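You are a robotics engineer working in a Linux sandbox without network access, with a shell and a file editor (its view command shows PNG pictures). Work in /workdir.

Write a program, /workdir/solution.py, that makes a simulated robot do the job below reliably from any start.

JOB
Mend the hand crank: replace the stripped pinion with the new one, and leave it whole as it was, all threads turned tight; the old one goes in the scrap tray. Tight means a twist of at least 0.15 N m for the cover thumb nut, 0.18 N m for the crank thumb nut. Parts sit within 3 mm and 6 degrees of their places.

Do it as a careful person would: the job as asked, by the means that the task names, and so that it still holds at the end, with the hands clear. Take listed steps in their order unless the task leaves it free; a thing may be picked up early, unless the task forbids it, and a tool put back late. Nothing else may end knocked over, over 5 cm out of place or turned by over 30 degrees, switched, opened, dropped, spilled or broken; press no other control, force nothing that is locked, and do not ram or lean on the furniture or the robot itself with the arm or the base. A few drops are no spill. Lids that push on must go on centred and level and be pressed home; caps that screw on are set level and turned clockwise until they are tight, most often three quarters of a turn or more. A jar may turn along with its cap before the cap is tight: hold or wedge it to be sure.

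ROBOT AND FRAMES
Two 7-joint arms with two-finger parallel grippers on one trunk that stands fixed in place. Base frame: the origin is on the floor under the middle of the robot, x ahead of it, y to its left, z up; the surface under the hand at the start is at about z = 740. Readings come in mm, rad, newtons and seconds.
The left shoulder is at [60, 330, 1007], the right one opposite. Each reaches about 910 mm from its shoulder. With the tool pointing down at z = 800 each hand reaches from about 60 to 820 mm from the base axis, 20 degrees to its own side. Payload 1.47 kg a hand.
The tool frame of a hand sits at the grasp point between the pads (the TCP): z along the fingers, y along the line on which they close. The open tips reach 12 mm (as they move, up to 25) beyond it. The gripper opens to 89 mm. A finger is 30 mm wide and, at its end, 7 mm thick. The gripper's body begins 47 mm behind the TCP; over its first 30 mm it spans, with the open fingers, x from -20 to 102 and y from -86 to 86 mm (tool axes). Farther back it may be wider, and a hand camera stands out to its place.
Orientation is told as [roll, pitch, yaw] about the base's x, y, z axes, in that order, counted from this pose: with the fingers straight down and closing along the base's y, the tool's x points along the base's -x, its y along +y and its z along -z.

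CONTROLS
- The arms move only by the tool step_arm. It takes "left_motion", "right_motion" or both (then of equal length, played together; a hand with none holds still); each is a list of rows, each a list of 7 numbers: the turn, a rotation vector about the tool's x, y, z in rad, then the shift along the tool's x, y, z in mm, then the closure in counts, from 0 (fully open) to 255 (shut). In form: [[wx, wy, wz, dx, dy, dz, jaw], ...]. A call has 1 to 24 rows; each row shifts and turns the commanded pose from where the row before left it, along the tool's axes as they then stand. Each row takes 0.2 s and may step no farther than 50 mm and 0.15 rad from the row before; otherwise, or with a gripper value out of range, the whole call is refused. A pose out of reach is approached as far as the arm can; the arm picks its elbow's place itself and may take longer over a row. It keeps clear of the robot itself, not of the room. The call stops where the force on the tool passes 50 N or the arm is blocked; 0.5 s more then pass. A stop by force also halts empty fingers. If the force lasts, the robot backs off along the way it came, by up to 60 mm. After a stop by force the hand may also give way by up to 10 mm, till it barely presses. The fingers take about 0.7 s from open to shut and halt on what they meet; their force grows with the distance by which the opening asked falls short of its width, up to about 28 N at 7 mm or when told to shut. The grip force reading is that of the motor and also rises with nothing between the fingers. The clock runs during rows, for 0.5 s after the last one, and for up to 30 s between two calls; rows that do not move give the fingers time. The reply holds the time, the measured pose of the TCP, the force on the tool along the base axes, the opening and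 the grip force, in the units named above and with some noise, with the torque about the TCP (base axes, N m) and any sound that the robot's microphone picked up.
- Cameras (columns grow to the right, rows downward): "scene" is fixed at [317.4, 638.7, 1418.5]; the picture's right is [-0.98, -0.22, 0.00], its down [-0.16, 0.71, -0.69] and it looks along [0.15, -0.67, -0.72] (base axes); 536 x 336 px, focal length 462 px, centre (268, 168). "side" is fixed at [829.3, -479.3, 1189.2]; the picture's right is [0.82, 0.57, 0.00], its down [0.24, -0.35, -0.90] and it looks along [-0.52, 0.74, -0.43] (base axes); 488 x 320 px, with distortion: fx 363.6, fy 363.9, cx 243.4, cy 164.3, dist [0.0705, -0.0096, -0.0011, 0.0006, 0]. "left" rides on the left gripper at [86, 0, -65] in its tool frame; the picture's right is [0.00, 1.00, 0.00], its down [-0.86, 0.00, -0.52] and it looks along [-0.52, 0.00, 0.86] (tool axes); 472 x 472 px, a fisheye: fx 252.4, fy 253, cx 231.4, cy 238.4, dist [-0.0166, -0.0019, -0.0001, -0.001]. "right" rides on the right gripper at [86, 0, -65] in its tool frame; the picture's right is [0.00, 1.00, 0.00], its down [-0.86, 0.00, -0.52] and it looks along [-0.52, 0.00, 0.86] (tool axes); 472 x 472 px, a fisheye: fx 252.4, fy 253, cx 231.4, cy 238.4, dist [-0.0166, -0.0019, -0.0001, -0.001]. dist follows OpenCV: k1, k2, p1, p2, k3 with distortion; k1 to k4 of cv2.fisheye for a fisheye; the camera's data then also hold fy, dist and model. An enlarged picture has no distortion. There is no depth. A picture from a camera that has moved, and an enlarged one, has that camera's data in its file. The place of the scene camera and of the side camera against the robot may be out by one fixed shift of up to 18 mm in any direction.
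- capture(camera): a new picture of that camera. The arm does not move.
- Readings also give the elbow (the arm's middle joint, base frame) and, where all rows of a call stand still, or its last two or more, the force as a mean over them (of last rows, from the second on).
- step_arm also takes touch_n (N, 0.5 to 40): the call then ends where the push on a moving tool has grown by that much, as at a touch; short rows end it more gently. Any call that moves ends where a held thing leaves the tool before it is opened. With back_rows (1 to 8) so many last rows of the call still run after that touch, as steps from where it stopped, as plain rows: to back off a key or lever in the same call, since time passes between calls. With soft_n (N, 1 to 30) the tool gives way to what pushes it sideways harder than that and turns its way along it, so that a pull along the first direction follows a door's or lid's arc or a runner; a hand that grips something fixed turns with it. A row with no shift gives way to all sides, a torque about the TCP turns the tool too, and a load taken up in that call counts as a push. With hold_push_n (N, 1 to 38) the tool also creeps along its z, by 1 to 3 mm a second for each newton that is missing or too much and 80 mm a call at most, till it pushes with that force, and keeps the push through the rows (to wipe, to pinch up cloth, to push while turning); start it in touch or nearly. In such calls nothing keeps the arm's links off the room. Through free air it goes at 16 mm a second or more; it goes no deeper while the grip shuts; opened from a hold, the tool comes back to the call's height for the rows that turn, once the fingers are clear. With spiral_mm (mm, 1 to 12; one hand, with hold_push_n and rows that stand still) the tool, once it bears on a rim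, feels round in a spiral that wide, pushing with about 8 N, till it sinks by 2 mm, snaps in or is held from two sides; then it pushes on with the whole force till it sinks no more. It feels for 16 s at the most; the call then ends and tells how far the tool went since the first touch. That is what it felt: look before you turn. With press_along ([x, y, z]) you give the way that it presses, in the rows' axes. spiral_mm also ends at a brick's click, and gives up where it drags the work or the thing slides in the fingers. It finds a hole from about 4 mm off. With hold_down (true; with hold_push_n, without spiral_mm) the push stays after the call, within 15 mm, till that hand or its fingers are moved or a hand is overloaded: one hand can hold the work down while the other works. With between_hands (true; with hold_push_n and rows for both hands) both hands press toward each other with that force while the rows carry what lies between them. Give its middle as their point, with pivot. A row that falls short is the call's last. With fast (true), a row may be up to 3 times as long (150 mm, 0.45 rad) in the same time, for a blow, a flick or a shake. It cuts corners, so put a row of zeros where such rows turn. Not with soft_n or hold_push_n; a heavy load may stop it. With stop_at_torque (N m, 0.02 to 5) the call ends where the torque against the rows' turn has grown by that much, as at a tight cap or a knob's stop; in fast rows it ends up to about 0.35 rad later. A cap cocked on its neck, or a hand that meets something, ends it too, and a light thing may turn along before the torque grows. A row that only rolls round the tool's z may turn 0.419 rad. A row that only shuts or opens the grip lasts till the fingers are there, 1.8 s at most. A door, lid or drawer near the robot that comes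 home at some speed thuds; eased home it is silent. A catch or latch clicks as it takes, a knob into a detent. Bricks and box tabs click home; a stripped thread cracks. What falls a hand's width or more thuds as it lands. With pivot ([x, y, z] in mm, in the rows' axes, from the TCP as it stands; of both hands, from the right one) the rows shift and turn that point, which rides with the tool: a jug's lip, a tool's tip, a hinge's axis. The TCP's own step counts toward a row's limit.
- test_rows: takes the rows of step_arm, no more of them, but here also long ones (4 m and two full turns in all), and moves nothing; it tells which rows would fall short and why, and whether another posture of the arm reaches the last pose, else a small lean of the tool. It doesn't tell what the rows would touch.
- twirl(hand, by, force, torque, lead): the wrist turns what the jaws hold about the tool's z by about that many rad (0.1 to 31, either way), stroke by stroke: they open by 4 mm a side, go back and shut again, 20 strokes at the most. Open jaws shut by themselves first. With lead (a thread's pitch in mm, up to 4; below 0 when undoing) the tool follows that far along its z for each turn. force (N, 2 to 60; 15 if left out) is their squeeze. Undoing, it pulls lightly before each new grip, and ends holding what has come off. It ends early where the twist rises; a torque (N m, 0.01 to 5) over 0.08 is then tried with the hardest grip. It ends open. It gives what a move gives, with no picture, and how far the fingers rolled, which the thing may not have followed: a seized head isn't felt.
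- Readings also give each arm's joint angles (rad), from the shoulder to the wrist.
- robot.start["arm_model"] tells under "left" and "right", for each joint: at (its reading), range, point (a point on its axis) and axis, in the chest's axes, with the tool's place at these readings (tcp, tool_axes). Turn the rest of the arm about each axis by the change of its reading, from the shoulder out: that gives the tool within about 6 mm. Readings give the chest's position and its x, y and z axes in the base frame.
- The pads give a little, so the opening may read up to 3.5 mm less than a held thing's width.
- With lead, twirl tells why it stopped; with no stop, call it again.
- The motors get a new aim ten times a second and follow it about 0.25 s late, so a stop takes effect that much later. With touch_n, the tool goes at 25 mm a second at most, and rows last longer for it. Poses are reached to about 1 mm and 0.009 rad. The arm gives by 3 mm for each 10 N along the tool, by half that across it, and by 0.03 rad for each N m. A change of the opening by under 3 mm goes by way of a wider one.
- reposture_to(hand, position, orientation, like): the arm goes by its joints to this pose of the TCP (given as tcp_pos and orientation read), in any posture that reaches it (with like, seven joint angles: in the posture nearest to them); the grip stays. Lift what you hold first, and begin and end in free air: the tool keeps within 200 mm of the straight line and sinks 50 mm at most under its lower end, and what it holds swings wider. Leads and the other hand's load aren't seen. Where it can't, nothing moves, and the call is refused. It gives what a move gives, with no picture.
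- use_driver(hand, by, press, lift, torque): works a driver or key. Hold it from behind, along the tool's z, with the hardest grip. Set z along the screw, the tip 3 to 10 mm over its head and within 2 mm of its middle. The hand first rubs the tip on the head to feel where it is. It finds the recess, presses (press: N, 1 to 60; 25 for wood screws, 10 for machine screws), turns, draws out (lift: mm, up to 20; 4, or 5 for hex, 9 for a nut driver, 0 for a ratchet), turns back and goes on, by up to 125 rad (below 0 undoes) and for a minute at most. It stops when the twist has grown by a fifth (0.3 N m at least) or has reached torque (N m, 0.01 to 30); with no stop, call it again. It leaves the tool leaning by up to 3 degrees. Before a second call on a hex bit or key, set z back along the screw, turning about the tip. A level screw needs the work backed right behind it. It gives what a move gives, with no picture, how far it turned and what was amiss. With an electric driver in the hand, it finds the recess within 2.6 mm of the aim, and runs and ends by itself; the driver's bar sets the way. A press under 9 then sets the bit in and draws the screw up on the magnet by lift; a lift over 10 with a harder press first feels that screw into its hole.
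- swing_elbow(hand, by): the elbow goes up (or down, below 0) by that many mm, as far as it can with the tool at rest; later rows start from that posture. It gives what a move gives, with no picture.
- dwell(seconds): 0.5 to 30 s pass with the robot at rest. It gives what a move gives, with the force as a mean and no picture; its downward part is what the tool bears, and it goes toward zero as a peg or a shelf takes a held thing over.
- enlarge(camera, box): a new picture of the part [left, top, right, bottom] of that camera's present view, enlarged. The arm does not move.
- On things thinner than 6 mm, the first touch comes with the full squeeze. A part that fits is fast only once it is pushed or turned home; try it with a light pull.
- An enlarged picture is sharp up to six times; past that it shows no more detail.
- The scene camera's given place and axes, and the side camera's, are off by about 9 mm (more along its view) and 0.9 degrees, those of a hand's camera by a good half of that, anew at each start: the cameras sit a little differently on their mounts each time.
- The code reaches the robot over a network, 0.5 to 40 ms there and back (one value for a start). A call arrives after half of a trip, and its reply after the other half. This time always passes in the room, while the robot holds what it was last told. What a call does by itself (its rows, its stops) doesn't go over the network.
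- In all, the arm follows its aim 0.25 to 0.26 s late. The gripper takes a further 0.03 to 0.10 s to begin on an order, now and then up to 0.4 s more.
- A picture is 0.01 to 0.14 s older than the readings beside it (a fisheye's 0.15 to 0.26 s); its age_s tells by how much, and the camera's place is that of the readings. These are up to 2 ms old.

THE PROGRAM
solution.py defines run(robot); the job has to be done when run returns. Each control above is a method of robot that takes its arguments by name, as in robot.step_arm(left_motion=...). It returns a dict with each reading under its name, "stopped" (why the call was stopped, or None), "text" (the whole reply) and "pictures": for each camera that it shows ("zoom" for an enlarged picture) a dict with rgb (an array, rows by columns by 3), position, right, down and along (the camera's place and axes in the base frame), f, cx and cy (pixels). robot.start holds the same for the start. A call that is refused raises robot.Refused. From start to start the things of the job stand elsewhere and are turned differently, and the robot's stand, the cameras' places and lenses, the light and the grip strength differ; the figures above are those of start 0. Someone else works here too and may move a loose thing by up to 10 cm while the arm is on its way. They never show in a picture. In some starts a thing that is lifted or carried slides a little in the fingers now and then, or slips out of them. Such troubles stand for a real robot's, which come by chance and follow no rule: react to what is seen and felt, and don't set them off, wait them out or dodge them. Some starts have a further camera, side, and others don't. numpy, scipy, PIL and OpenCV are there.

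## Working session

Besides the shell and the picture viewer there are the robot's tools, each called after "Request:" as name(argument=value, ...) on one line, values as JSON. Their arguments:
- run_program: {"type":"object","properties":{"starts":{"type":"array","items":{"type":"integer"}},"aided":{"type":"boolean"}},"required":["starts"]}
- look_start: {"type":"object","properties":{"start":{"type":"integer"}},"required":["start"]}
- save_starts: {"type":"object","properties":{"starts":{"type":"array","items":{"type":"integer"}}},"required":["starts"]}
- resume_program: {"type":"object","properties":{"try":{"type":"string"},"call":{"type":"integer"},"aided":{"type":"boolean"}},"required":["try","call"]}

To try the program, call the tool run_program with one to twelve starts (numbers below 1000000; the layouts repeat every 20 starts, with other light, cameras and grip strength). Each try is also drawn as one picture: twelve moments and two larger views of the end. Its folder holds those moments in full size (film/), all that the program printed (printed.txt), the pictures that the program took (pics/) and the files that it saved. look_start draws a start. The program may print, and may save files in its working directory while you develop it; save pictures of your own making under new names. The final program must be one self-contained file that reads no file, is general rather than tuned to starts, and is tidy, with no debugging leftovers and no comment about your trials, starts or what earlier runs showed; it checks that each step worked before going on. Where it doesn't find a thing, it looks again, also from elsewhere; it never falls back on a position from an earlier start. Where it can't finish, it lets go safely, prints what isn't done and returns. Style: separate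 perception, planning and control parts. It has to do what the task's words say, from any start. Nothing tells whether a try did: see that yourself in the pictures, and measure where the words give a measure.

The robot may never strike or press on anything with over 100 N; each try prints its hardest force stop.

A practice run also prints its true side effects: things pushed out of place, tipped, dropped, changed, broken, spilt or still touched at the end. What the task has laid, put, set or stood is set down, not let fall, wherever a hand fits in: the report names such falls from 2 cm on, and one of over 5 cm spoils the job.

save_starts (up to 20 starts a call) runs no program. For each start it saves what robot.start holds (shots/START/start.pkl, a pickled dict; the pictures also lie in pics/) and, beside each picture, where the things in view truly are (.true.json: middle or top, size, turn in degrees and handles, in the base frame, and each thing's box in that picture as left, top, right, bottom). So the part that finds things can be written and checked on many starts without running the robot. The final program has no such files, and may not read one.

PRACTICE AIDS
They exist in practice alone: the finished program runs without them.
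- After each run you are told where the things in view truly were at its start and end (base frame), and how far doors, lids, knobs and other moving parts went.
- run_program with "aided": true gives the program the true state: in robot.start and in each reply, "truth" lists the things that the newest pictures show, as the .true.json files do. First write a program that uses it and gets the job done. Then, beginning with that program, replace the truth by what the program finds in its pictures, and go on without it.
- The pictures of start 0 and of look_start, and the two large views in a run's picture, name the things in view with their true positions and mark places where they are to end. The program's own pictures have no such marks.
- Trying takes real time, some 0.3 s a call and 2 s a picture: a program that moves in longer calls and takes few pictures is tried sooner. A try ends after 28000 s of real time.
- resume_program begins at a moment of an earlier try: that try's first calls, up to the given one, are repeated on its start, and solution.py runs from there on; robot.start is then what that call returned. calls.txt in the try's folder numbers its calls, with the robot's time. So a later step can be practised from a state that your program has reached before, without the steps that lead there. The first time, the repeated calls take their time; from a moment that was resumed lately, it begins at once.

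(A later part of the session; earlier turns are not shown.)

```bash
cd /workdir && cat src/p1_head.py src/p2_model.py
```

```text
"""Mend the hand crank: take it apart, swap the pinion and put it together again.

Lengths are in mm and angles in rad. A pose is a 4 x 4 matrix in the base frame.
"""
from contextlib import suppress
from dataclasses import dataclass, field, replace
from functools import partial, reduce
from itertools import chain, islice, product
from operator import itemgetter

import cv2
import numpy as np
from numpy.lib.stride_tricks import sliding_window_view
from scipy.ndimage import binary_erosion, maximum_filter1d
from scipy.optimize import least_squares
from scipy.spatial import cKDTree
from scipy.spatial.transform import Rotation


class Failure(Exception):
    """A step could not be done."""


# ================================================================ geometry

def wrap(angle, period=2 * np.pi):
    return (angle + period / 2) % period - period / 2


def heading(angle):
    return np.array([np.cos(angle), np.sin(angle), 0.0])


def frame(position, axes=np.eye(3)):
    pose = np.eye(4)
    pose[:3, :3], pose[:3, 3] = axes, position
    return pose


def upright(position, yaw=0.0):
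    return frame(position, Rotation.from_euler("z", yaw).as_matrix())


def pitched(position, yaw, pitch):
    return frame(position, Rotation.from_euler("yz", [pitch, yaw]).as_matrix())


def twist(motion):
    """The pose made of a shift (first three numbers) and a rotation vector."""
    return frame(motion[:3], Rotation.from_rotvec(motion[3:]).as_matrix())


def apply(pose, points):
    return np.asarray(points, float) @ pose[:3, :3].T + pose[:3, 3]


def yaw_of(pose):
    return np.arctan2(pose[1, 0], pose[0, 0])


def levelled(pose):
    return upright(pose[:3, 3], yaw_of(pose))


def raised(pose, by):
    return frame([0, 0, by]) @ pose


def tilt_of(pose):
    return np.arccos(np.clip(pose[2, 2], -1, 1))


def at_height(point, z):
    return np.array([point[0], point[1], z], float)


def distance(a, b):
    """The distance between two points, seen from above."""
    return float(np.hypot(a[0] - b[0], a[1] - b[1]))


# ================================================================ the things

OPENINGS = (0, 18.5, 26, 36.9, 54, 88.7)


def closure(opening):
    return float(np.interp(opening, OPENINGS, (255, 200, 180, 150, 100, 0)))


def tip_reach(opening):
    """How far the fingertips reach beyond the TCP."""
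    return float(np.interp(opening, OPENINGS, (24.3, 25.4, 25.1, 24.5, 22.2, 12.5)))


@dataclass
class Edges:
    """Points along a thing's edges. Those with a wall are seen only from the side that it faces."""
    points: np.ndarray
    tangents: np.ndarray
    walls: np.ndarray
    lines: np.ndarray
    weights: np.ndarray

    def __add__(self, other):
        return Edges(*(np.concatenate(pair) for pair in zip(vars(self).values(), vars(other).values())))

    def where(self, test):
        keep = test(*self.points.T)
        return Edges(*(values[keep] for values in vars(self).values()))

    def moved(self, pose):
        axes = pose[:3, :3].T
        return Edges(apply(pose, self.points), self.tangents @ axes, self.walls @ axes, self.lines, self.weights)

    def paired(self):
        """These edges and their mirror image across the x axis."""
        return self + self.moved(np.diag([1.0, -1, 1, 1]))

    def facing(self, pose, eye):
        sight = apply(np.linalg.inv(pose), eye) - self.points
        sight /= np.linalg.norm(sight, axis=1, keepdims=True)
        return ~self.walls.any(axis=1) | ((self.walls * sight).sum(axis=1) > 0.1)


def trace(corners, z, spacing=2.0, wall=False, line=False, weight=1.0):
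    """Edges along a chain of corners at height z; with wall, they are seen only from its right."""
    corners = np.asarray(corners, float)
    lengths = np.r_[0, np.cumsum(np.linalg.norm(np.diff(corners, axis=0), axis=1))]
    count = max(round(lengths[-1] / spacing), 1)
    places = (np.arange(count) + 0.5) * lengths[-1] / count

    def at(s):
        return np.column_stack([np.interp(s, lengths, c) for c in corners.T] + [np.full(count, float(z))])

    tangents = at(places + 0.01) - at(places - 0.01)
    tangents /= np.linalg.norm(tangents, axis=1, keepdims=True)
    return Edges(at(places), tangents, wall * np.cross(tangents, [0, 0, 1]), np.full(count, line),
                 np.full(count, weight))


def arc(radius, x=0.0, y=0.0, first=0.0, last=360.0):
    angles = np.radians(np.linspace(first, last, 121))
    return np.column_stack([x + radius * np.cos(angles), y + radius * np.sin(angles)])


def box(x0, x1, y0, y1):
    return np.array([[x0, y0], [x1, y0], [x1, y1], [x0, y1], [x0, y0]], float)


def circle(radius, z, x=0.0, y=0.0, **kind):
    return trace(arc(radius, x, y), z, min(0.3 * radius, 1.5), **kind)


def casing(inset=0.0):
    """The outline that the cover and the casting under it share, without the ears."""
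    corners = np.vstack([arc(18.9 - inset, 48, 0, -61.4, 61.4), arc(41.9 - inset, 0, 0, 61.4, 298.6)])
    return np.vstack([corners, corners[:1]])


EAR = np.vstack([[50.4, 23.5], arc(8.5, 46, 41, -13.7, 166.3), [35.1, 32.3]])


def casing_edges(z):
    return trace(casing(), z).where(lambda x, y, _: (x < 30) | (x > 52)) + trace(EAR, z).paired()


def pinion_edges():
    corners = [[10.65, -1.16], [13.3, -0.6], [13.3, 0.6], [10.65, 1.16], [10.4, 2.55]]
    tooth = reduce(Edges.__add__, (trace(corners[k:k + 2], 12, 3.0) for k in range(4)))
    teeth = reduce(Edges.__add__, (tooth.moved(upright([0, 0, 0], k * np.pi / 9)) for k in range(18)))
    return teeth + circle(7, 16) + circle(4, 16) + circle(8.05, 15.1, wall=True)


def nut_edges(radius, bore):
    return (circle(radius - 0.87, 14) + circle(bore, 14, weight=2.0)
            + circle(radius, 12.8, wall=True) + circle(radius, 4.8, wall=True))


class Solid:
    """A thing made of upright slabs, less some hollows; each is an outline and two heights. Marks are lines on it."""

    def __init__(self, slabs, hollows=(), marks=()):
        corners = np.vstack([outline for outline, _, _ in slabs])
        self.low = np.floor(np.r_[corners.min(axis=0), 0]) - 2
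        high = np.r_[corners.max(axis=0), max(top for _, _, top in slabs)] + 3
        filled = np.zeros((high - self.low).astype(int)[::-1], np.uint8)
        for fill, (outline, bottom, top) in [(1, slab) for slab in slabs] + [(0, hollow) for hollow in hollows]:
            for layer in filled[bottom + 2:top + 2]:
                cv2.fillPoly(layer, [np.round((outline - self.low[:2] - 0.5) * 16).astype(np.int32)], fill, shift=4)
        self.core = binary_erosion(filled).T
        rims = [self._rim(outline, z, side) for outline, *heights in (*slabs, *hollows)
                for z, side in zip(heights, (-1, 1))]
        self.rims = reduce(Edges.__add__, (*rims, *marks))
        self.sides = np.concatenate([self._side(outline, z) for outline, bottom, top in slabs
                                     for z in range(bottom + 1, top, 2)], axis=1)
        inside, surface = (np.argwhere(cells) + self.low + 0.5 for cells in (self.core, (filled.T > 0) & ~self.core))
        self.inner = inside[np.random.default_rng(0).choice(len(inside), 256)]
        self.skin = np.vstack([surface[np.unique(surface // 5, axis=0, return_index=True)[1]], self.rims.points[::2]])
        self.middle = (self.skin.min(axis=0) + self.skin.max(axis=0)) / 2
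        self.radius, self.top = np.hypot(*self.skin[:, :2].T).max(), self.skin[:, 2].max()
        self.extent = np.linalg.norm(self.skin - self.middle, axis=1).max()

    def _rim(self, outline, z, side):
        rim = trace(outline, z, wall=True)
        sharp = ~self.contains(rim.points - 3.5 * rim.walls + [0, 0, 2 * side])
        return replace(rim, walls=0 * rim.walls).where(lambda *_: sharp)

    @staticmethod
    def _side(outline, z):
        """Points round an outline, with the ways that the wall faces before and after each."""
        ring = trace(outline, z, wall=True)
        return (ring.points + np.roll(ring.points, 1, axis=0)) / 2, np.roll(ring.walls, 1, axis=0), ring.walls

    def contains(self, points):
        cells = np.clip(points - self.low, 0, np.array(self.core.shape) - 1).astype(int)
        return self.core[cells[..., 0], cells[..., 1], cells[..., 2]]

    def hides(self, points, eye):
        sight = eye - points
        sight /= np.linalg.norm(sight, axis=1, keepdims=True)
        return self.contains(points + np.geomspace(1, 100, 28)[:, None, None] * sight).any(axis=0)

    def contour(self, eye):
        """The rims and the outline that an eye at this point sees."""
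        before, after = ((eye - self.sides[0]) * self.sides[1:]).sum(axis=-1) > 0
        points = self.sides[0][before != after]
        ones = np.ones(len(points))
        edges = self.rims + Edges(points, np.outer(ones, [0, 0, 1]), 0 * points, ones < 0, ones)
        return edges.where(lambda *_: ~self.hides(edges.points, eye))


def nut_solid(radius, collar, bore):
    return Solid([(arc(radius), 5, 13), (arc(radius - 0.9), 4, 14), (arc(collar), 0, 4)], [(arc(bore), 0, 14)])


def ears(bottom, top):
    return [(np.vstack([EAR, EAR[:1]]), bottom, top), (np.vstack([EAR, EAR[:1]])[::-1] * [1, -1], bottom, top)]


def across(centre, width, step=180.0, first=0.0):
    """Level grips through a point of a part, every so many degrees: their frames (closing along y) and width."""
    return [(upright(centre, np.radians(angle)), width) for angle in np.arange(first, first + 360, step)]


@dataclass(eq=False)
class Shape:
    """A kind of part. Its origin is at the foot of its bore, and x points from the axle to the pinion."""
    edges: Edges  # the exact ones, seen from above
    solid: Solid
    grips: list  # for taking it however it lies
    grip: np.ndarray  # the hand's pose for working with it
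    width: float  # between the fingers, in that grip
    period: float  # the turn after which it fits again, 0 if it is round
    entry: float  # how far over its seat it begins to slide on
    lead: float = 0.0  # of its thread
    torque: float = 0.0  # at which it is tight
    stance: np.ndarray = field(default_factory=lambda: np.eye(4))  # how it rests on the mat

    @property
    def small(self):
        return self.solid.radius < 20


STUDS = (upright([46, 41, 0]), upright([46, -41, 0]))

CRANK_NUT = Shape(nut_edges(13.2, 4.27), nut_solid(13.2, 7.6, 4.3), across([0, 0, 9], 26.7, 15),
                  grip=upright([0, 0, 28]), width=26.7, period=0, entry=12, lead=1.25, torque=0.18)
COVER_NUT = Shape(nut_edges(12.21, 3.28), nut_solid(12.2, 6.8, 3.3), across([0, 0, 9], 24.7, 15),
                  grip=upright([0, 0, 28]), width=24.7, period=0, entry=11, lead=1.0, torque=0.15)
PINION = Shape(pinion_edges(), Solid([(arc(12.6), 0, 12), (arc(8), 12, 16)], [(arc(4), 0, 16)]),
               across([0, 0, 6], 23.8, 15),
               grip=upright([5, 0, 28]), width=23.8, period=np.pi / 9, entry=16)
GOLD_LINE = trace(casing(5.45), 23.3, line=True, weight=2.0)
COVER = Shape(GOLD_LINE + casing_edges(23) + circle(3.5, 23, 46, 41).paired() + circle(10.75, 34),
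              Solid([(casing(), 0, 23), (arc(17), 23, 34), *ears(19, 23)],
                    [(casing(3), 0, 20), (arc(10.75), 20, 34), *((arc(3.5, 46, y), 19, 23) for y in (41, -41))],
                    [GOLD_LINE]),
              across([0, 0, 29], 34.0, 15) + across([0, 0, 12], 83.8)
              + across([46, 41, 21], 17.0, first=76.3) + across([46, -41, 21], 17.0, first=-76.3),
              grip=upright([0, 0, 49.5]), width=34.0, period=2 * np.pi, entry=36)
CRANK_ARM = Shape(trace([[11, -11.9], [31.9, -11.9], [31.9, 11.9], [11, 11.9]], 16, 1.5)
                  + trace([[31.9, -10], [31.9, 10]], 5, 1.5, wall=True) + circle(12, 16) + circle(4.25, 16)
                  + trace([[-14, 9.56], [-60, 8.3]], 12).paired() + circle(8, 61.2, -71.9)
                  + trace(arc(6.24, -71.9, 0, -80, 80), 12.8, 1.0, wall=True),
                  Solid([(arc(12.7), 1, 15), (arc(11.7), 0, 16),
                         (np.vstack([[31.7, -12.4], [31.7, 12.4], arc(11.7, 0, 0, 80, -80), [31.7, -12.4]]), 5, 16),
                         (np.vstack([[-6, -10.2], [-6, 10.2], arc(8, -72, 0, 90, 270), [-6, -10.2]]), 5, 12),
                         *((arc(np.interp(z, (10, 28, 44, 60), (6.3, 9.2, 10.7, 8)), -72), z, z + 4)
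                           for z in range(12, 60, 4))],
                        [(arc(4.25), 0, 16)]),
                  across([12, 0, 9], 26.0) + across([-30, 0, 8], 19.0) + across([-72, 0, 44], 20.0, 15),
                  grip=upright([12, 0, 28]), width=26.0, period=2 * np.pi, entry=28,
                  stance=twist([0, 0, 0.8, 0, -0.075, 0]))

PLATE_EDGES = trace(box(-43.7, 83.7, -49.8, 49.8), 15.2, 3.0).where(lambda x, y, z: (x > -43) | (abs(y) > 25))
AXLE_EDGES = circle(3, 88)
STUD_EDGES = circle(2, 58, 46, 41).paired()
HUB_EDGES = circle(8.8, 60)
PIN_EDGES = circle(2.45, 42, 48) + circle(7.05, 26, 48).where(lambda x, y, z: x > 44)
GEARBOX_EDGES = casing_edges(24).where(lambda x, y, z: x > -5) + circle(30.9, 36)
BODY = Solid([(box(-44, 84, -50, 50), 0, 16), (box(-83, -40, -15, 15), 16, 24), (casing(), 16, 24), *ears(16, 24),
              (arc(37), 26, 36), (arc(9.5), 24, 60), (arc(4), 60, 88), (arc(7, 48), 24, 26), (arc(3.5, 48), 26, 42),
              *((arc(radius, 46, y), 24, top) for radius, top in ((4.5, 43), (3, 58)) for y in (41, -41))])
TRAY = Solid([(box(-55, 55, -40, 40), 0, 22)], [(box(-52, 52, -37, 37), 4, 22)])
TRAY_SIZE = np.array([110.0, 80.0, 22.0])
TRAY_FLOOR = 4.0


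@dataclass(eq=False)
class Part:
    """A part, its seat in the body's frame, and its pose where it lies loose."""
    name: str
    shape: Shape
    seat: np.ndarray
    loose: np.ndarray = None
    held: bool = False

    @property
    def seated(self):
        return self.loose is None and not self.held
```

```bash
cd /workdir && cat src/p3_vision.py src/p3b_tumbled.py
```

```text
# ================================================================ perception

def camera_pose(picture):
    axes = np.column_stack([picture["right"], picture["down"], picture["along"]])
    return frame(picture["position"], Rotation.from_matrix(axes).as_matrix())


def project(lens, camera, points):
    """The pixels at which a camera with this lens and pose shows some points."""
    local = apply(np.linalg.inv(camera), points)
    if lens.get("model") == "fisheye":
        radius = np.hypot(local[..., 0], local[..., 1]) + 1e-9
        angle = np.minimum(np.arctan2(radius, local[..., 2]), 1.4)
        scale = angle * np.polyval([*lens["dist"][::-1], 1], angle ** 2) / radius
    else:
        scale = 1 / np.maximum(local[..., 2], 1)
    return local[..., :2] * scale[..., None] * [lens["f"], lens.get("fy", lens["f"])] + [lens["cx"], lens["cy"]]


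def behind_hand(hand, opening, eye, points):
    """Which points the gripper hides from its own camera."""
    to_hand = np.linalg.inv(hand)
    eye, local = apply(to_hand, eye), apply(to_hand, points)
    hidden = np.zeros(local.shape[:-1], bool)
    for x in (16, 0, -16):
        share = (eye[0] - x) / np.maximum(eye[0] - local[..., 0], 1e-6)
        crossing = eye + share[..., None] * (local - eye)
        aside = np.abs(crossing[..., 1]) - opening / 2
        above = crossing[..., 2] + tip_reach(opening) + 2
        finger = (aside > -0.5) & (aside < 11 + 0.6 * above) & (above > 0)
        hidden |= (share < 1) & (finger | (above > 65))
    return hidden


class View:
    """A picture and the pose of its camera; mount is the error of that camera's given place."""

    def __init__(self, picture, mount, hand, opening):
        self.picture, self.mount, self.hand, self.opening = picture, mount, hand, opening
        self.given = camera_pose(picture)
        self.tones = {0: np.log(np.asarray(picture["rgb"], np.float32) + 20)}
        self.open = np.ones(self.tones[0].shape[:2], np.uint8)

    @property
    def camera(self):
        return self.given @ self.mount

    def project(self, points):
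        return project(self.picture, self.camera, points)

    def block(self, points):
        """Leave out the part of the picture that a thing with these corners fills, and a rim round it."""
        points = np.vstack([points + 2 * heading(angle) for angle in np.arange(4) * np.pi / 2])
        cv2.fillConvexPoly(self.open, cv2.convexHull(self.project(points).astype(np.int32)), 0)

    def block_round(self, points, radius):
        """Leave out the parts of the picture that balls of this radius round some points fill."""
        for point, pixel in zip(points, self.project(points).astype(int)):
            cv2.circle(self.open, pixel.tolist(), round(radius / self.pixel_size(point)), 0, -1)

    def shows(self, points, margin=3):
        """Which points lie in the picture and are not behind the hand or its load."""
        pixels = self.project(points)
        size = np.array(self.open.shape[::-1])
        shown = np.all((pixels > margin) & (pixels < size - margin), axis=-1)
        if self.picture.get("model") == "fisheye":
            shown &= np.linalg.norm(pixels - size / 2, axis=-1) < 0.53 * size[0]
        cells = np.clip(pixels, 0, size - 1).astype(int)
        hidden = behind_hand(self.hand, self.opening, self.camera[:3, 3], points)
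        return shown & ~hidden & (self.open[cells[..., 1], cells[..., 0]] > 0)

    def sample(self, pixels, blur=0.0):
        blur = round(blur, 1)
        if blur not in self.tones:
            self.tones[blur] = cv2.GaussianBlur(self.tones[0], (0, 0), blur)
        return cv2.remap(self.tones[blur], (pixels - 0.5).astype(np.float32), None, cv2.INTER_LINEAR,
                         borderMode=cv2.BORDER_REPLICATE)

    def pixel_size(self, point):
        """How many mm a pixel spans at that point."""
        return np.linalg.norm(point - self.camera[:3, 3]) / self.picture["f"]

    def plan(self, grid):
        """The picture spread on a level grid of points, and which of them it shows."""
        middle = grid[len(grid) // 2, grid.shape[1] // 2]
        blur = 0.4 * abs(grid[0, 1, 0] - grid[0, 0, 0]) / self.pixel_size(middle)
        blur = 1.4 ** np.clip(round(np.log(blur) / np.log(1.4)), -2, 5)
        return self.sample(self.project(grid), blur), self.shows(grid)


def level_grid(middle, half, cell):
    steps = np.arange(-half, half + 1) * cell
    x, y = np.meshgrid(middle[0] + steps, middle[1] + steps)
    return np.stack([x, y, np.full_like(x, middle[2])], axis=-1)


def edge_field(view, grid):
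    """Edge directions on a level grid as complex numbers of twice their angle, of size up to 1."""
    tone, shown = view.plan(grid)
    across, along = (cv2.Sobel(tone, cv2.CV_32F, *order) / 8 for order in ((1, 0), (0, 1)))
    slope = across + 1j * along
    edges = (slope ** 2).sum(axis=-1) / ((np.abs(slope) ** 2).sum(axis=-1) + 0.06 ** 2) * shown
    return cv2.GaussianBlur(edges.real, (0, 0), 0.7) + 1j * cv2.GaussianBlur(edges.imag, (0, 0), 0.7)


def search(view, edges, guess, reach, yaws=(0.0,), cell=1.0):
    """The level pose within reach of the guess, turned by one of the yaws, whose edges fit best."""
    span = int(np.ceil(reach / cell))
    half = span + int(np.hypot(*edges.points[:, :2].T).max() / cell) + 2
    origin = guess[:3, 3]
    levels = np.round(edges.points[:, 2] / cell)
    fields = {level: edge_field(view, level_grid(origin + [0, 0, level * cell], half, cell))
              for level in np.unique(levels)}
    best_score, best = -np.inf, guess
    for turn in yaws:
        pose = upright(origin, yaw_of(guess) + turn)
        facing = edges.facing(pose, view.camera[:3, 3])
        cells = np.round((apply(pose, edges.points) - origin)[:, :2] / cell).astype(int) + half - span
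        tangents = edges.tangents @ pose[:3, :3].T
        expected = -(tangents[:, 0] - 1j * tangents[:, 1]) ** 2 * edges.weights
        score = np.zeros((2 * span + 1, 2 * span + 1))
        for i in np.flatnonzero(facing):
            column, row = cells[i]
            score += (fields[levels[i]][row:row + 2 * span + 1, column:column + 2 * span + 1] * expected[i]).real
        score /= edges.weights[facing].sum()
        row, column = np.unravel_index(score.argmax(), score.shape)
        if score[row, column] > best_score:
            best_score = score[row, column]
            best = upright(origin + [(column - span) * cell, (row - span) * cell, 0], yaw_of(pose))
    return best, best_score


@dataclass
class Matches:
    """Points of a model with the picture's edges that were found across them."""
    points: np.ndarray
    pixels: np.ndarray
    normals: np.ndarray
    weights: np.ndarray
    pixel_size: float
    sought: float

    def misses(self, view, pose):
        offsets = view.project(apply(pose, self.points)) - self.pixels
        return (offsets * self.normals).sum(axis=1) * self.pixel_size

    def share(self, view, pose, tolerance=0.3):
        """The share of the visible model edges that lie on an edge of the picture."""
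        close = np.abs(self.misses(view, pose)) < max(tolerance, self.pixel_size)
        return float(self.weights[close].sum() / self.sought)


def match_edges(view, edges, pose, reach):
    """For each visible model point the strongest edge, or gold line, within reach across it."""
    points = apply(pose, edges.points)
    used = edges.facing(pose, view.camera[:3, 3]) & view.shows(points)
    if used.sum() < 12:
        return None
    size = view.pixel_size(points[used].mean(axis=0))
    pixels = view.project(points[used])
    along = view.project(points[used] + 0.2 * edges.tangents[used] @ pose[:3, :3].T) - pixels
    along /= np.linalg.norm(along, axis=1, keepdims=True) + 1e-9
    normals = along[:, ::-1] * [1, -1]
    width = int(np.clip(round(0.9 / size / 0.5), 3, 30))
    count = int(np.ceil(max(reach / size, 1.5) / 0.5))
    steps = np.arange(-count - width, count + width + 1) * 0.5
    line = pixels[:, None] + steps[:, None] * normals[:, None]
    blur = max(0.7, 0.06 / size)
    profile = sum(view.sample(line + k * blur * along[:, None], blur) for k in (-1.5, 0, 1.5)) / 3
    inner = slice(width, -width)
    step = np.linalg.norm(np.roll(profile, -2, 1) - np.roll(profile, 2, 1), axis=-1)[:, inner] * blur
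    gold = profile[..., 0] - 0.5 * profile[..., 2]
    gold = cv2.blur(gold, (width // 2 * 2 + 1, 1))
    ridge = (gold - np.maximum(np.roll(gold, width, 1), np.roll(gold, -width, 1)))[:, inner]
    strength = np.where(edges.lines[used, None], 2 * ridge, step)
    peaks = np.zeros_like(strength, bool)
    peaks[:, 1:-1] = (strength[:, 1:-1] >= strength[:, :-2]) & (strength[:, 1:-1] > strength[:, 2:])
    nearness = np.exp(-0.5 * (steps[inner] / steps[inner][-1]) ** 2)
    merit = np.where(peaks & (strength > 0.05), strength / (strength + 0.3) * nearness, 0)
    rows = np.flatnonzero(merit.max(axis=1) > 0)
    if len(rows) < 10:
        return None
    index = merit[rows].argmax(axis=1)
    before, peak, after = (strength[rows, index + k] for k in (-1, 0, 1))
    offset = steps[inner][index] + 0.25 * (after - before) / (2 * peak - before - after)
    return Matches(edges.points[used][rows], pixels[rows] + offset[:, None] * normals[rows], normals[rows],
                   edges.weights[used][rows], size, edges.weights[used].sum())


X, Y, Z, ROLL, PITCH, YAW = range(6)


def adjust(found, pose, free, pivot, reach):
    """The pose, moved by the free motions about a pivot, that best fits some views and their matches."""
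    steps = np.diag([1, 1, 1, 0.02, 0.02, 0.02])[list(free)]
    weights = np.concatenate([m.weights for _, m in found])

    def moved(motion):
        return pivot @ twist(motion) @ np.linalg.inv(pivot) @ pose

    def misses(motion):
        return np.concatenate([m.misses(view, moved(motion)) for view, m in found])

    start = misses(np.zeros(6))
    slopes = np.array([10 * (misses(0.1 * step) - start) for step in steps])
    values = np.zeros(len(steps))
    for _ in range(12):
        trust = weights / (1 + weights * ((start + values @ slopes) * 4 / reach) ** 2)
        values = np.linalg.solve(slopes * trust @ slopes.T + 1e-3 * np.eye(len(steps)), -slopes * trust @ start)
    return moved(values @ steps)


def refine(view, edges, pose, free, axes=np.eye(3), reaches=(1.6, 0.8, 0.5)):
    """Fit a pose to the picture's edges by the free motions along some axes.

    Gives the pose and the share of the model's edges that the picture confirms.
    """
    for reach in reaches:
        matches = match_edges(view, edges, pose, reach)
        if matches is None:
            return pose, 0.0
        pose = adjust([(view, matches)], pose, free, frame(pose[:3, 3], axes), reach)
    return pose, matches.share(view, pose)


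def fit_lying(view, shape, guess, reach, turn):
    """The level pose, within reach and turn of a guess, of a part that rests on something, and its share."""
    edges = shape.edges.moved(shape.stance)
    turn, step = min(turn, shape.period / 2), min(1.2 / shape.solid.radius, shape.period / 10 or 1.0)
    yaws = np.arange(-(turn // step), turn // step + 1) * step
    pose = search(view, edges, guess, reach, yaws, cell=0.5 if shape.small else 1.0)[0]
    return refine(view, edges, pose, (X, Y, YAW) if shape.period else (X, Y))


def fit_gripped(view, shape, guess):
    """The pose of a part between the fingers, where it may have slid and tipped, and its share."""
    free = (X, Y, Z, PITCH, YAW) if shape.period else (X, Y, Z, PITCH)
    fit = partial(refine, view, shape.edges, free=free, axes=view.hand[:3, :3], reaches=(2.0, 1.2, 0.6, 0.4))
    best = fit(guess)
    for rise, pitch in ((0, 0), (-4, 0), (4, 0), (-8, 0), (-2, 0.2), (-2, -0.2), (-4, 0.45), (-4, -0.45)):
        if best[1] > 0.72:
            break
        tipped = view.hand @ twist([0, 0, 0, 0, pitch, 0]) @ np.linalg.inv(view.hand) @ guess
        lean = frame([0, 0, 0], levelled(guess)[:3, :3].T @ tipped[:3, :3])
        start = search(view, shape.edges.moved(lean), raised(levelled(guess), rise), 9, cell=0.7)[0]
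        best = max(best, fit(start @ lean), key=lambda found: found[1])
    return best


def calibrate(views, poses, edges):
    """The camera's mounting error and the pose of a thing that was fitted in each of the views."""
    mount = np.eye(4)
    pose = upright(np.mean([p[:3, 3] for p in poses], axis=0), yaw_of(poses[0]))
    unit = np.array([1, 1, 1, 0.005, 0.005, 0.005, 1, 1, 1, 0.02])
    for reach in (0.8, 0.8, 0.5):
        found = [(view, match_edges(view, edges, p, reach)) for view, p in zip(views, poses)]
        found = [(view, matches) for view, matches in found if matches]

        def moved(values):
            values = values * unit
            return mount @ twist(values[:6]), upright(pose[:3, 3] + values[6:9], yaw_of(pose) + values[9])

        def misses(values):
            trial_mount, trial_pose = moved(values)
            for view in views:
                view.mount = trial_mount
            return np.concatenate([m.misses(view, trial_pose) for view, m in found] + [0.02 * values])

        start = least_squares(misses, np.zeros(10)).x
        values = least_squares(misses, start, loss="cauchy", f_scale=0.2).x
        misses(values)
        mount, pose = moved(values)
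        poses = [pose] * len(views)
    return mount, pose, float(np.mean([m.share(view, pose) for view, m in found]))


@dataclass
class Blob:
    """A patch that is not the mat's colour."""
    pose: np.ndarray
    size: np.ndarray
    area: float
    red: float
    points: np.ndarray


def hues_of(tones):
    return tones[..., ::2] - tones[..., 1:2]


def is_mat(tones, shown, colour):
    return shown & (np.linalg.norm(hues_of(tones) - colour, axis=-1) < 0.13)


class Chart:
    """What some views show on a level square: the mat, told by its colour, and the things on it."""
    CELL = 2.0

    def __init__(self, views, middle, reach, colour=None):
        self.grid = level_grid(middle, int(reach / self.CELL), self.CELL)
        tones, shown = map(np.array, zip(*(view.plan(self.grid) for view in views)))
        hues = hues_of(tones)
        if colour is None:
            green = shown & (hues.max(axis=-1) < -0.05)
            if green.sum() < 5000:
                raise Failure("no mat is in sight")
            colour = np.median(hues[green], axis=0)
        hues = hues - colour
        self.colour = colour
        self.seen = shown.any(axis=0)
        bare = is_mat(tones, shown, colour)
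        contrast = np.array([cv2.morphologyEx(tone[..., 1], cv2.MORPH_GRADIENT, np.ones((3, 3))) for tone in tones])
        self.bare = bare.any(axis=0)
        self.marked = (shown & (~bare | (contrast > 0.3))).any(axis=0)
        self.red = (shown & (hues[..., 0] > 0.5) & (hues[..., 1] > 0.05)).any(axis=0) & ~self.bare

    def mat(self):
        """The lowest and the highest x and y of the mat."""
        bare = cv2.morphologyEx(self.bare.astype(np.uint8), cv2.MORPH_OPEN, np.ones((5, 5), np.uint8))
        labels, stats = cv2.connectedComponentsWithStats(bare)[1:3]
        points = self.grid[labels == 1 + stats[1:, cv2.CC_STAT_AREA].argmax()][:, :2]
        return np.percentile(points, 0.5, axis=0) - 2, np.percentile(points, 99.5, axis=0) + 2

    def blobs(self, mask):
        """The patches of a mask, largest first."""
        mask = cv2.morphologyEx(mask.astype(np.uint8), cv2.MORPH_OPEN, np.ones((3, 3), np.uint8))
        count, labels = cv2.connectedComponents(mask)
        found = []
        for patch in (labels == label for label in range(1, count)):
            points = self.grid[patch]
            middle, size, angle = cv2.minAreaRect(points[:, :2].astype(np.float32))
            pose = upright([*middle, points[0, 2]], np.radians(angle + 90 * (size[1] > size[0])))
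            found.append(Blob(pose, np.sort(size)[::-1] + self.CELL, patch.sum() * self.CELL ** 2,
                              self.red[patch].mean(), points))
        return sorted(found, key=lambda blob: -blob.area)

    def inside(self, low, high):
        return np.all((self.grid[..., :2] > low) & (self.grid[..., :2] < high), axis=-1)

    def things(self, low, high):
        """The patches between two corners that are neither mat nor red in any view."""
        red = cv2.dilate(self.red.astype(np.uint8), np.ones((3, 3), np.uint8)) > 0
        return self.blobs(self.inside(low, high) & self.seen & ~self.bare & ~red)

    def traces(self, low, high):
        """The patches between two corners where any view shows something other than plain mat."""
        return self.blobs(self.inside(low, high) & self.marked)

    def trays(self, low, high):
        """The red patches of the tray's size near the mat."""
        red = cv2.morphologyEx(self.red.astype(np.uint8), cv2.MORPH_CLOSE, np.ones((7, 7), np.uint8))
        return [blob for blob in self.blobs(red) if np.all(np.abs(blob.size - TRAY_SIZE[:2]) < 22)
                and np.all((blob.pose[:2, 3] > low - 40) & (blob.pose[:2, 3] < high + 40))]


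@dataclass
class Hideout:
    """Where a lost part may be: within reach of a place on the mat, up to some rise over it, or at a likely pose."""
    place: np.ndarray
    reach: float
    rise: float
    likely: list

    @property
    def middle(self):
        return self.place + [0, 0, 8 + self.rise / 2]


def evidence(view, colour, corner, levels, width, cell):
    """For each cell of a box, how well a view shows an edge in each of eight directions, and no mat, there."""
    half, layers = width // 2, []
    for level in range(levels):
        grid = level_grid(corner + np.array([half, half, level]) * cell, half, cell)
        edges = edge_field(view, grid)
        layers.append([*(-(edges * np.exp(-2j * k * np.pi / 8)).real for k in range(8)),
                       -1.0 * is_mat(*view.plan(grid), colour)])
    return (100 * np.swapaxes(layers, 0, 1)).astype(np.int8)


def leans(shape):
    """Ways in which a part can lean, each with the turns about the vertical that look different."""
    for tilt in np.radians(np.arange(0, 181, 18)):
        around = int(20 * np.sin(tilt)) + 1
        for spin in [0.0] if shape.small else np.arange(around) * 2 * np.pi / around:
            count = around if shape.small else 40
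            yield Rotation.from_euler("zy", [spin, tilt]).as_matrix(), np.arange(count) * 2 * np.pi / count


def search_tumbled(views, colour, shape, hideout):
    """Rough poses of a part in a hideout, the likeliest first."""
    solid, cell, place = shape.solid, 2.0 if shape.small else 3.0, hideout.place
    margin, span, levels = int(solid.extent / cell) + 2, int(hideout.reach / cell), int(hideout.rise / cell) + 2
    corner = place - np.array([span + margin, span + margin, 1]) * cell
    volumes = [evidence(view, colour, corner, levels + 2 * margin, 2 * (span + margin) + 1, cell) for view in views]
    windows = sliding_window_view(np.array(volumes), (levels, 2 * span + 1, 2 * span + 1), axis=(2, 3, 4))
    sights = np.array([view.camera[:3, 3] - hideout.middle for view in views])
    sources, found = np.arange(128) % len(views), []
    for axes, yaws in leans(shape):
        lean = frame(-axes @ solid.middle, axes)
        lean = raised(lean, -apply(lean, solid.skin)[:, 2].min())
        edges = solid.contour(apply(np.linalg.inv(lean), [0, 0, 300]))
        picks = np.linspace(0, len(edges.points) - 1, 96).astype(int)
        points, tangents = np.vstack([edges.points[picks], solid.inner[:32]]), edges.tangents[picks]
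        for yaw in yaws:
            pose = upright([0, 0, 0], yaw) @ lean
            cells = np.maximum(np.round(apply(pose, points) / cell).astype(int) + [margin, margin, 0], 0)
            along, sight = tangents @ pose[:3, :3].T, sights[sources[:96]]
            along -= along[:, 2:] / sight[:, 2:] * sight
            kinds = np.r_[np.round(np.arctan2(along[:, 1], along[:, 0]) * 8 / np.pi).astype(int) % 8, [8] * 32]
            score = windows[(sources, kinds, *cells.T[::-1])].sum(axis=0, dtype=np.int16)
            for _ in range(3):
                z, y, x = np.unravel_index(score.argmax(), score.shape)
                found.append((score[z, y, x], frame(corner + np.array([x + margin, y + margin, z]) * cell) @ pose))
                score[:, max(y - 3, 0):y + 4, max(x - 3, 0):x + 4] = -20000
    return [pose for _, pose in sorted(found, key=itemgetter(0), reverse=True)]


def distinct(shape, poses):
    """Those of the poses that are unlike all before them."""
    marks = shape.solid.middle + ([[0, 0, 0], [0, 0, 14]] if shape.small else 45 * np.eye(3))
    kept = np.empty((0, *marks.shape))
    for pose in poses:
        if np.all(np.linalg.norm(kept - apply(pose, marks), axis=-1).max(axis=-1) > (6 if shape.small else 12)):
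            kept = np.vstack([kept, [apply(pose, marks)]])
            yield pose


def contour_among(view, solid, pose, others):
    """The contour of a solid that a view shows past some other solids, and the weight of its whole contour."""
    eye = view.camera[:3, 3]
    edges = solid.contour(apply(np.linalg.inv(pose), eye))
    whole = edges.weights.sum()
    for other, at in others:
        local = np.linalg.inv(at)
        edges = edges.where(lambda *_: ~other.hides(apply(local @ pose, edges.points), apply(local, eye)))
    return edges, whole


def fit_tumbled(views, solid, pose, reaches, others):
    """Fit a solid's pose to some views. Gives it and the share of the solid's contour that they confirm."""
    for reach in reaches:
        contours, wholes = zip(*(contour_among(view, solid, pose, others) for view in views))
        found = [(view, match_edges(view, edges, pose, reach)) for view, edges in zip(views, contours)]
        found = [(view, matches) for view, matches in found if matches]
        if len(found) < 2:
            return pose, 0.0
        pose = adjust(found, pose, range(6), frame(apply(pose, solid.middle)), reach)
    confirmed = sum(matches.share(view, pose, 0.7) * matches.sought for view, matches in found)
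    return pose, confirmed / max(sum(matches.sought for _, matches in found), 0.75 * sum(wholes))


def find_tumbled(views, colour, shape, hideout, others):
    """The pose of a part that lies anyhow, on the mat or on other solids, and how far the views bear it out."""
    def overlap(pose):
        inner = apply(pose, shape.solid.inner)
        return sum(solid.contains(apply(np.linalg.inv(at), inner)).mean() for solid, at in others)

    def fit(guess, reaches, screens=()):
        pose, share = fit_tumbled(views, shape.solid, guess, reaches, screens)
        sunk = max(hideout.place[2] - apply(pose, shape.solid.skin)[:, 2].min() - 2, 0)
        return pose, share - 0.05 * sunk - 2 * overlap(pose)

    guesses = chain(hideout.likely, distinct(shape, search_tumbled(views, colour, shape, hideout)))
    guesses = (pose for pose in guesses if overlap(pose) < 0.25)
    rough = sorted((fit(guess, (4.0, 3.0, 2.0)) for guess in islice(guesses, 40)), key=itemgetter(1))
    fine = (fit(pose, (4.0, 3.0, 2.0, 2.0, 1.2), others) for pose, _ in rough[-6:])
    return max(fine, key=itemgetter(1), default=(None, 0.0))
```

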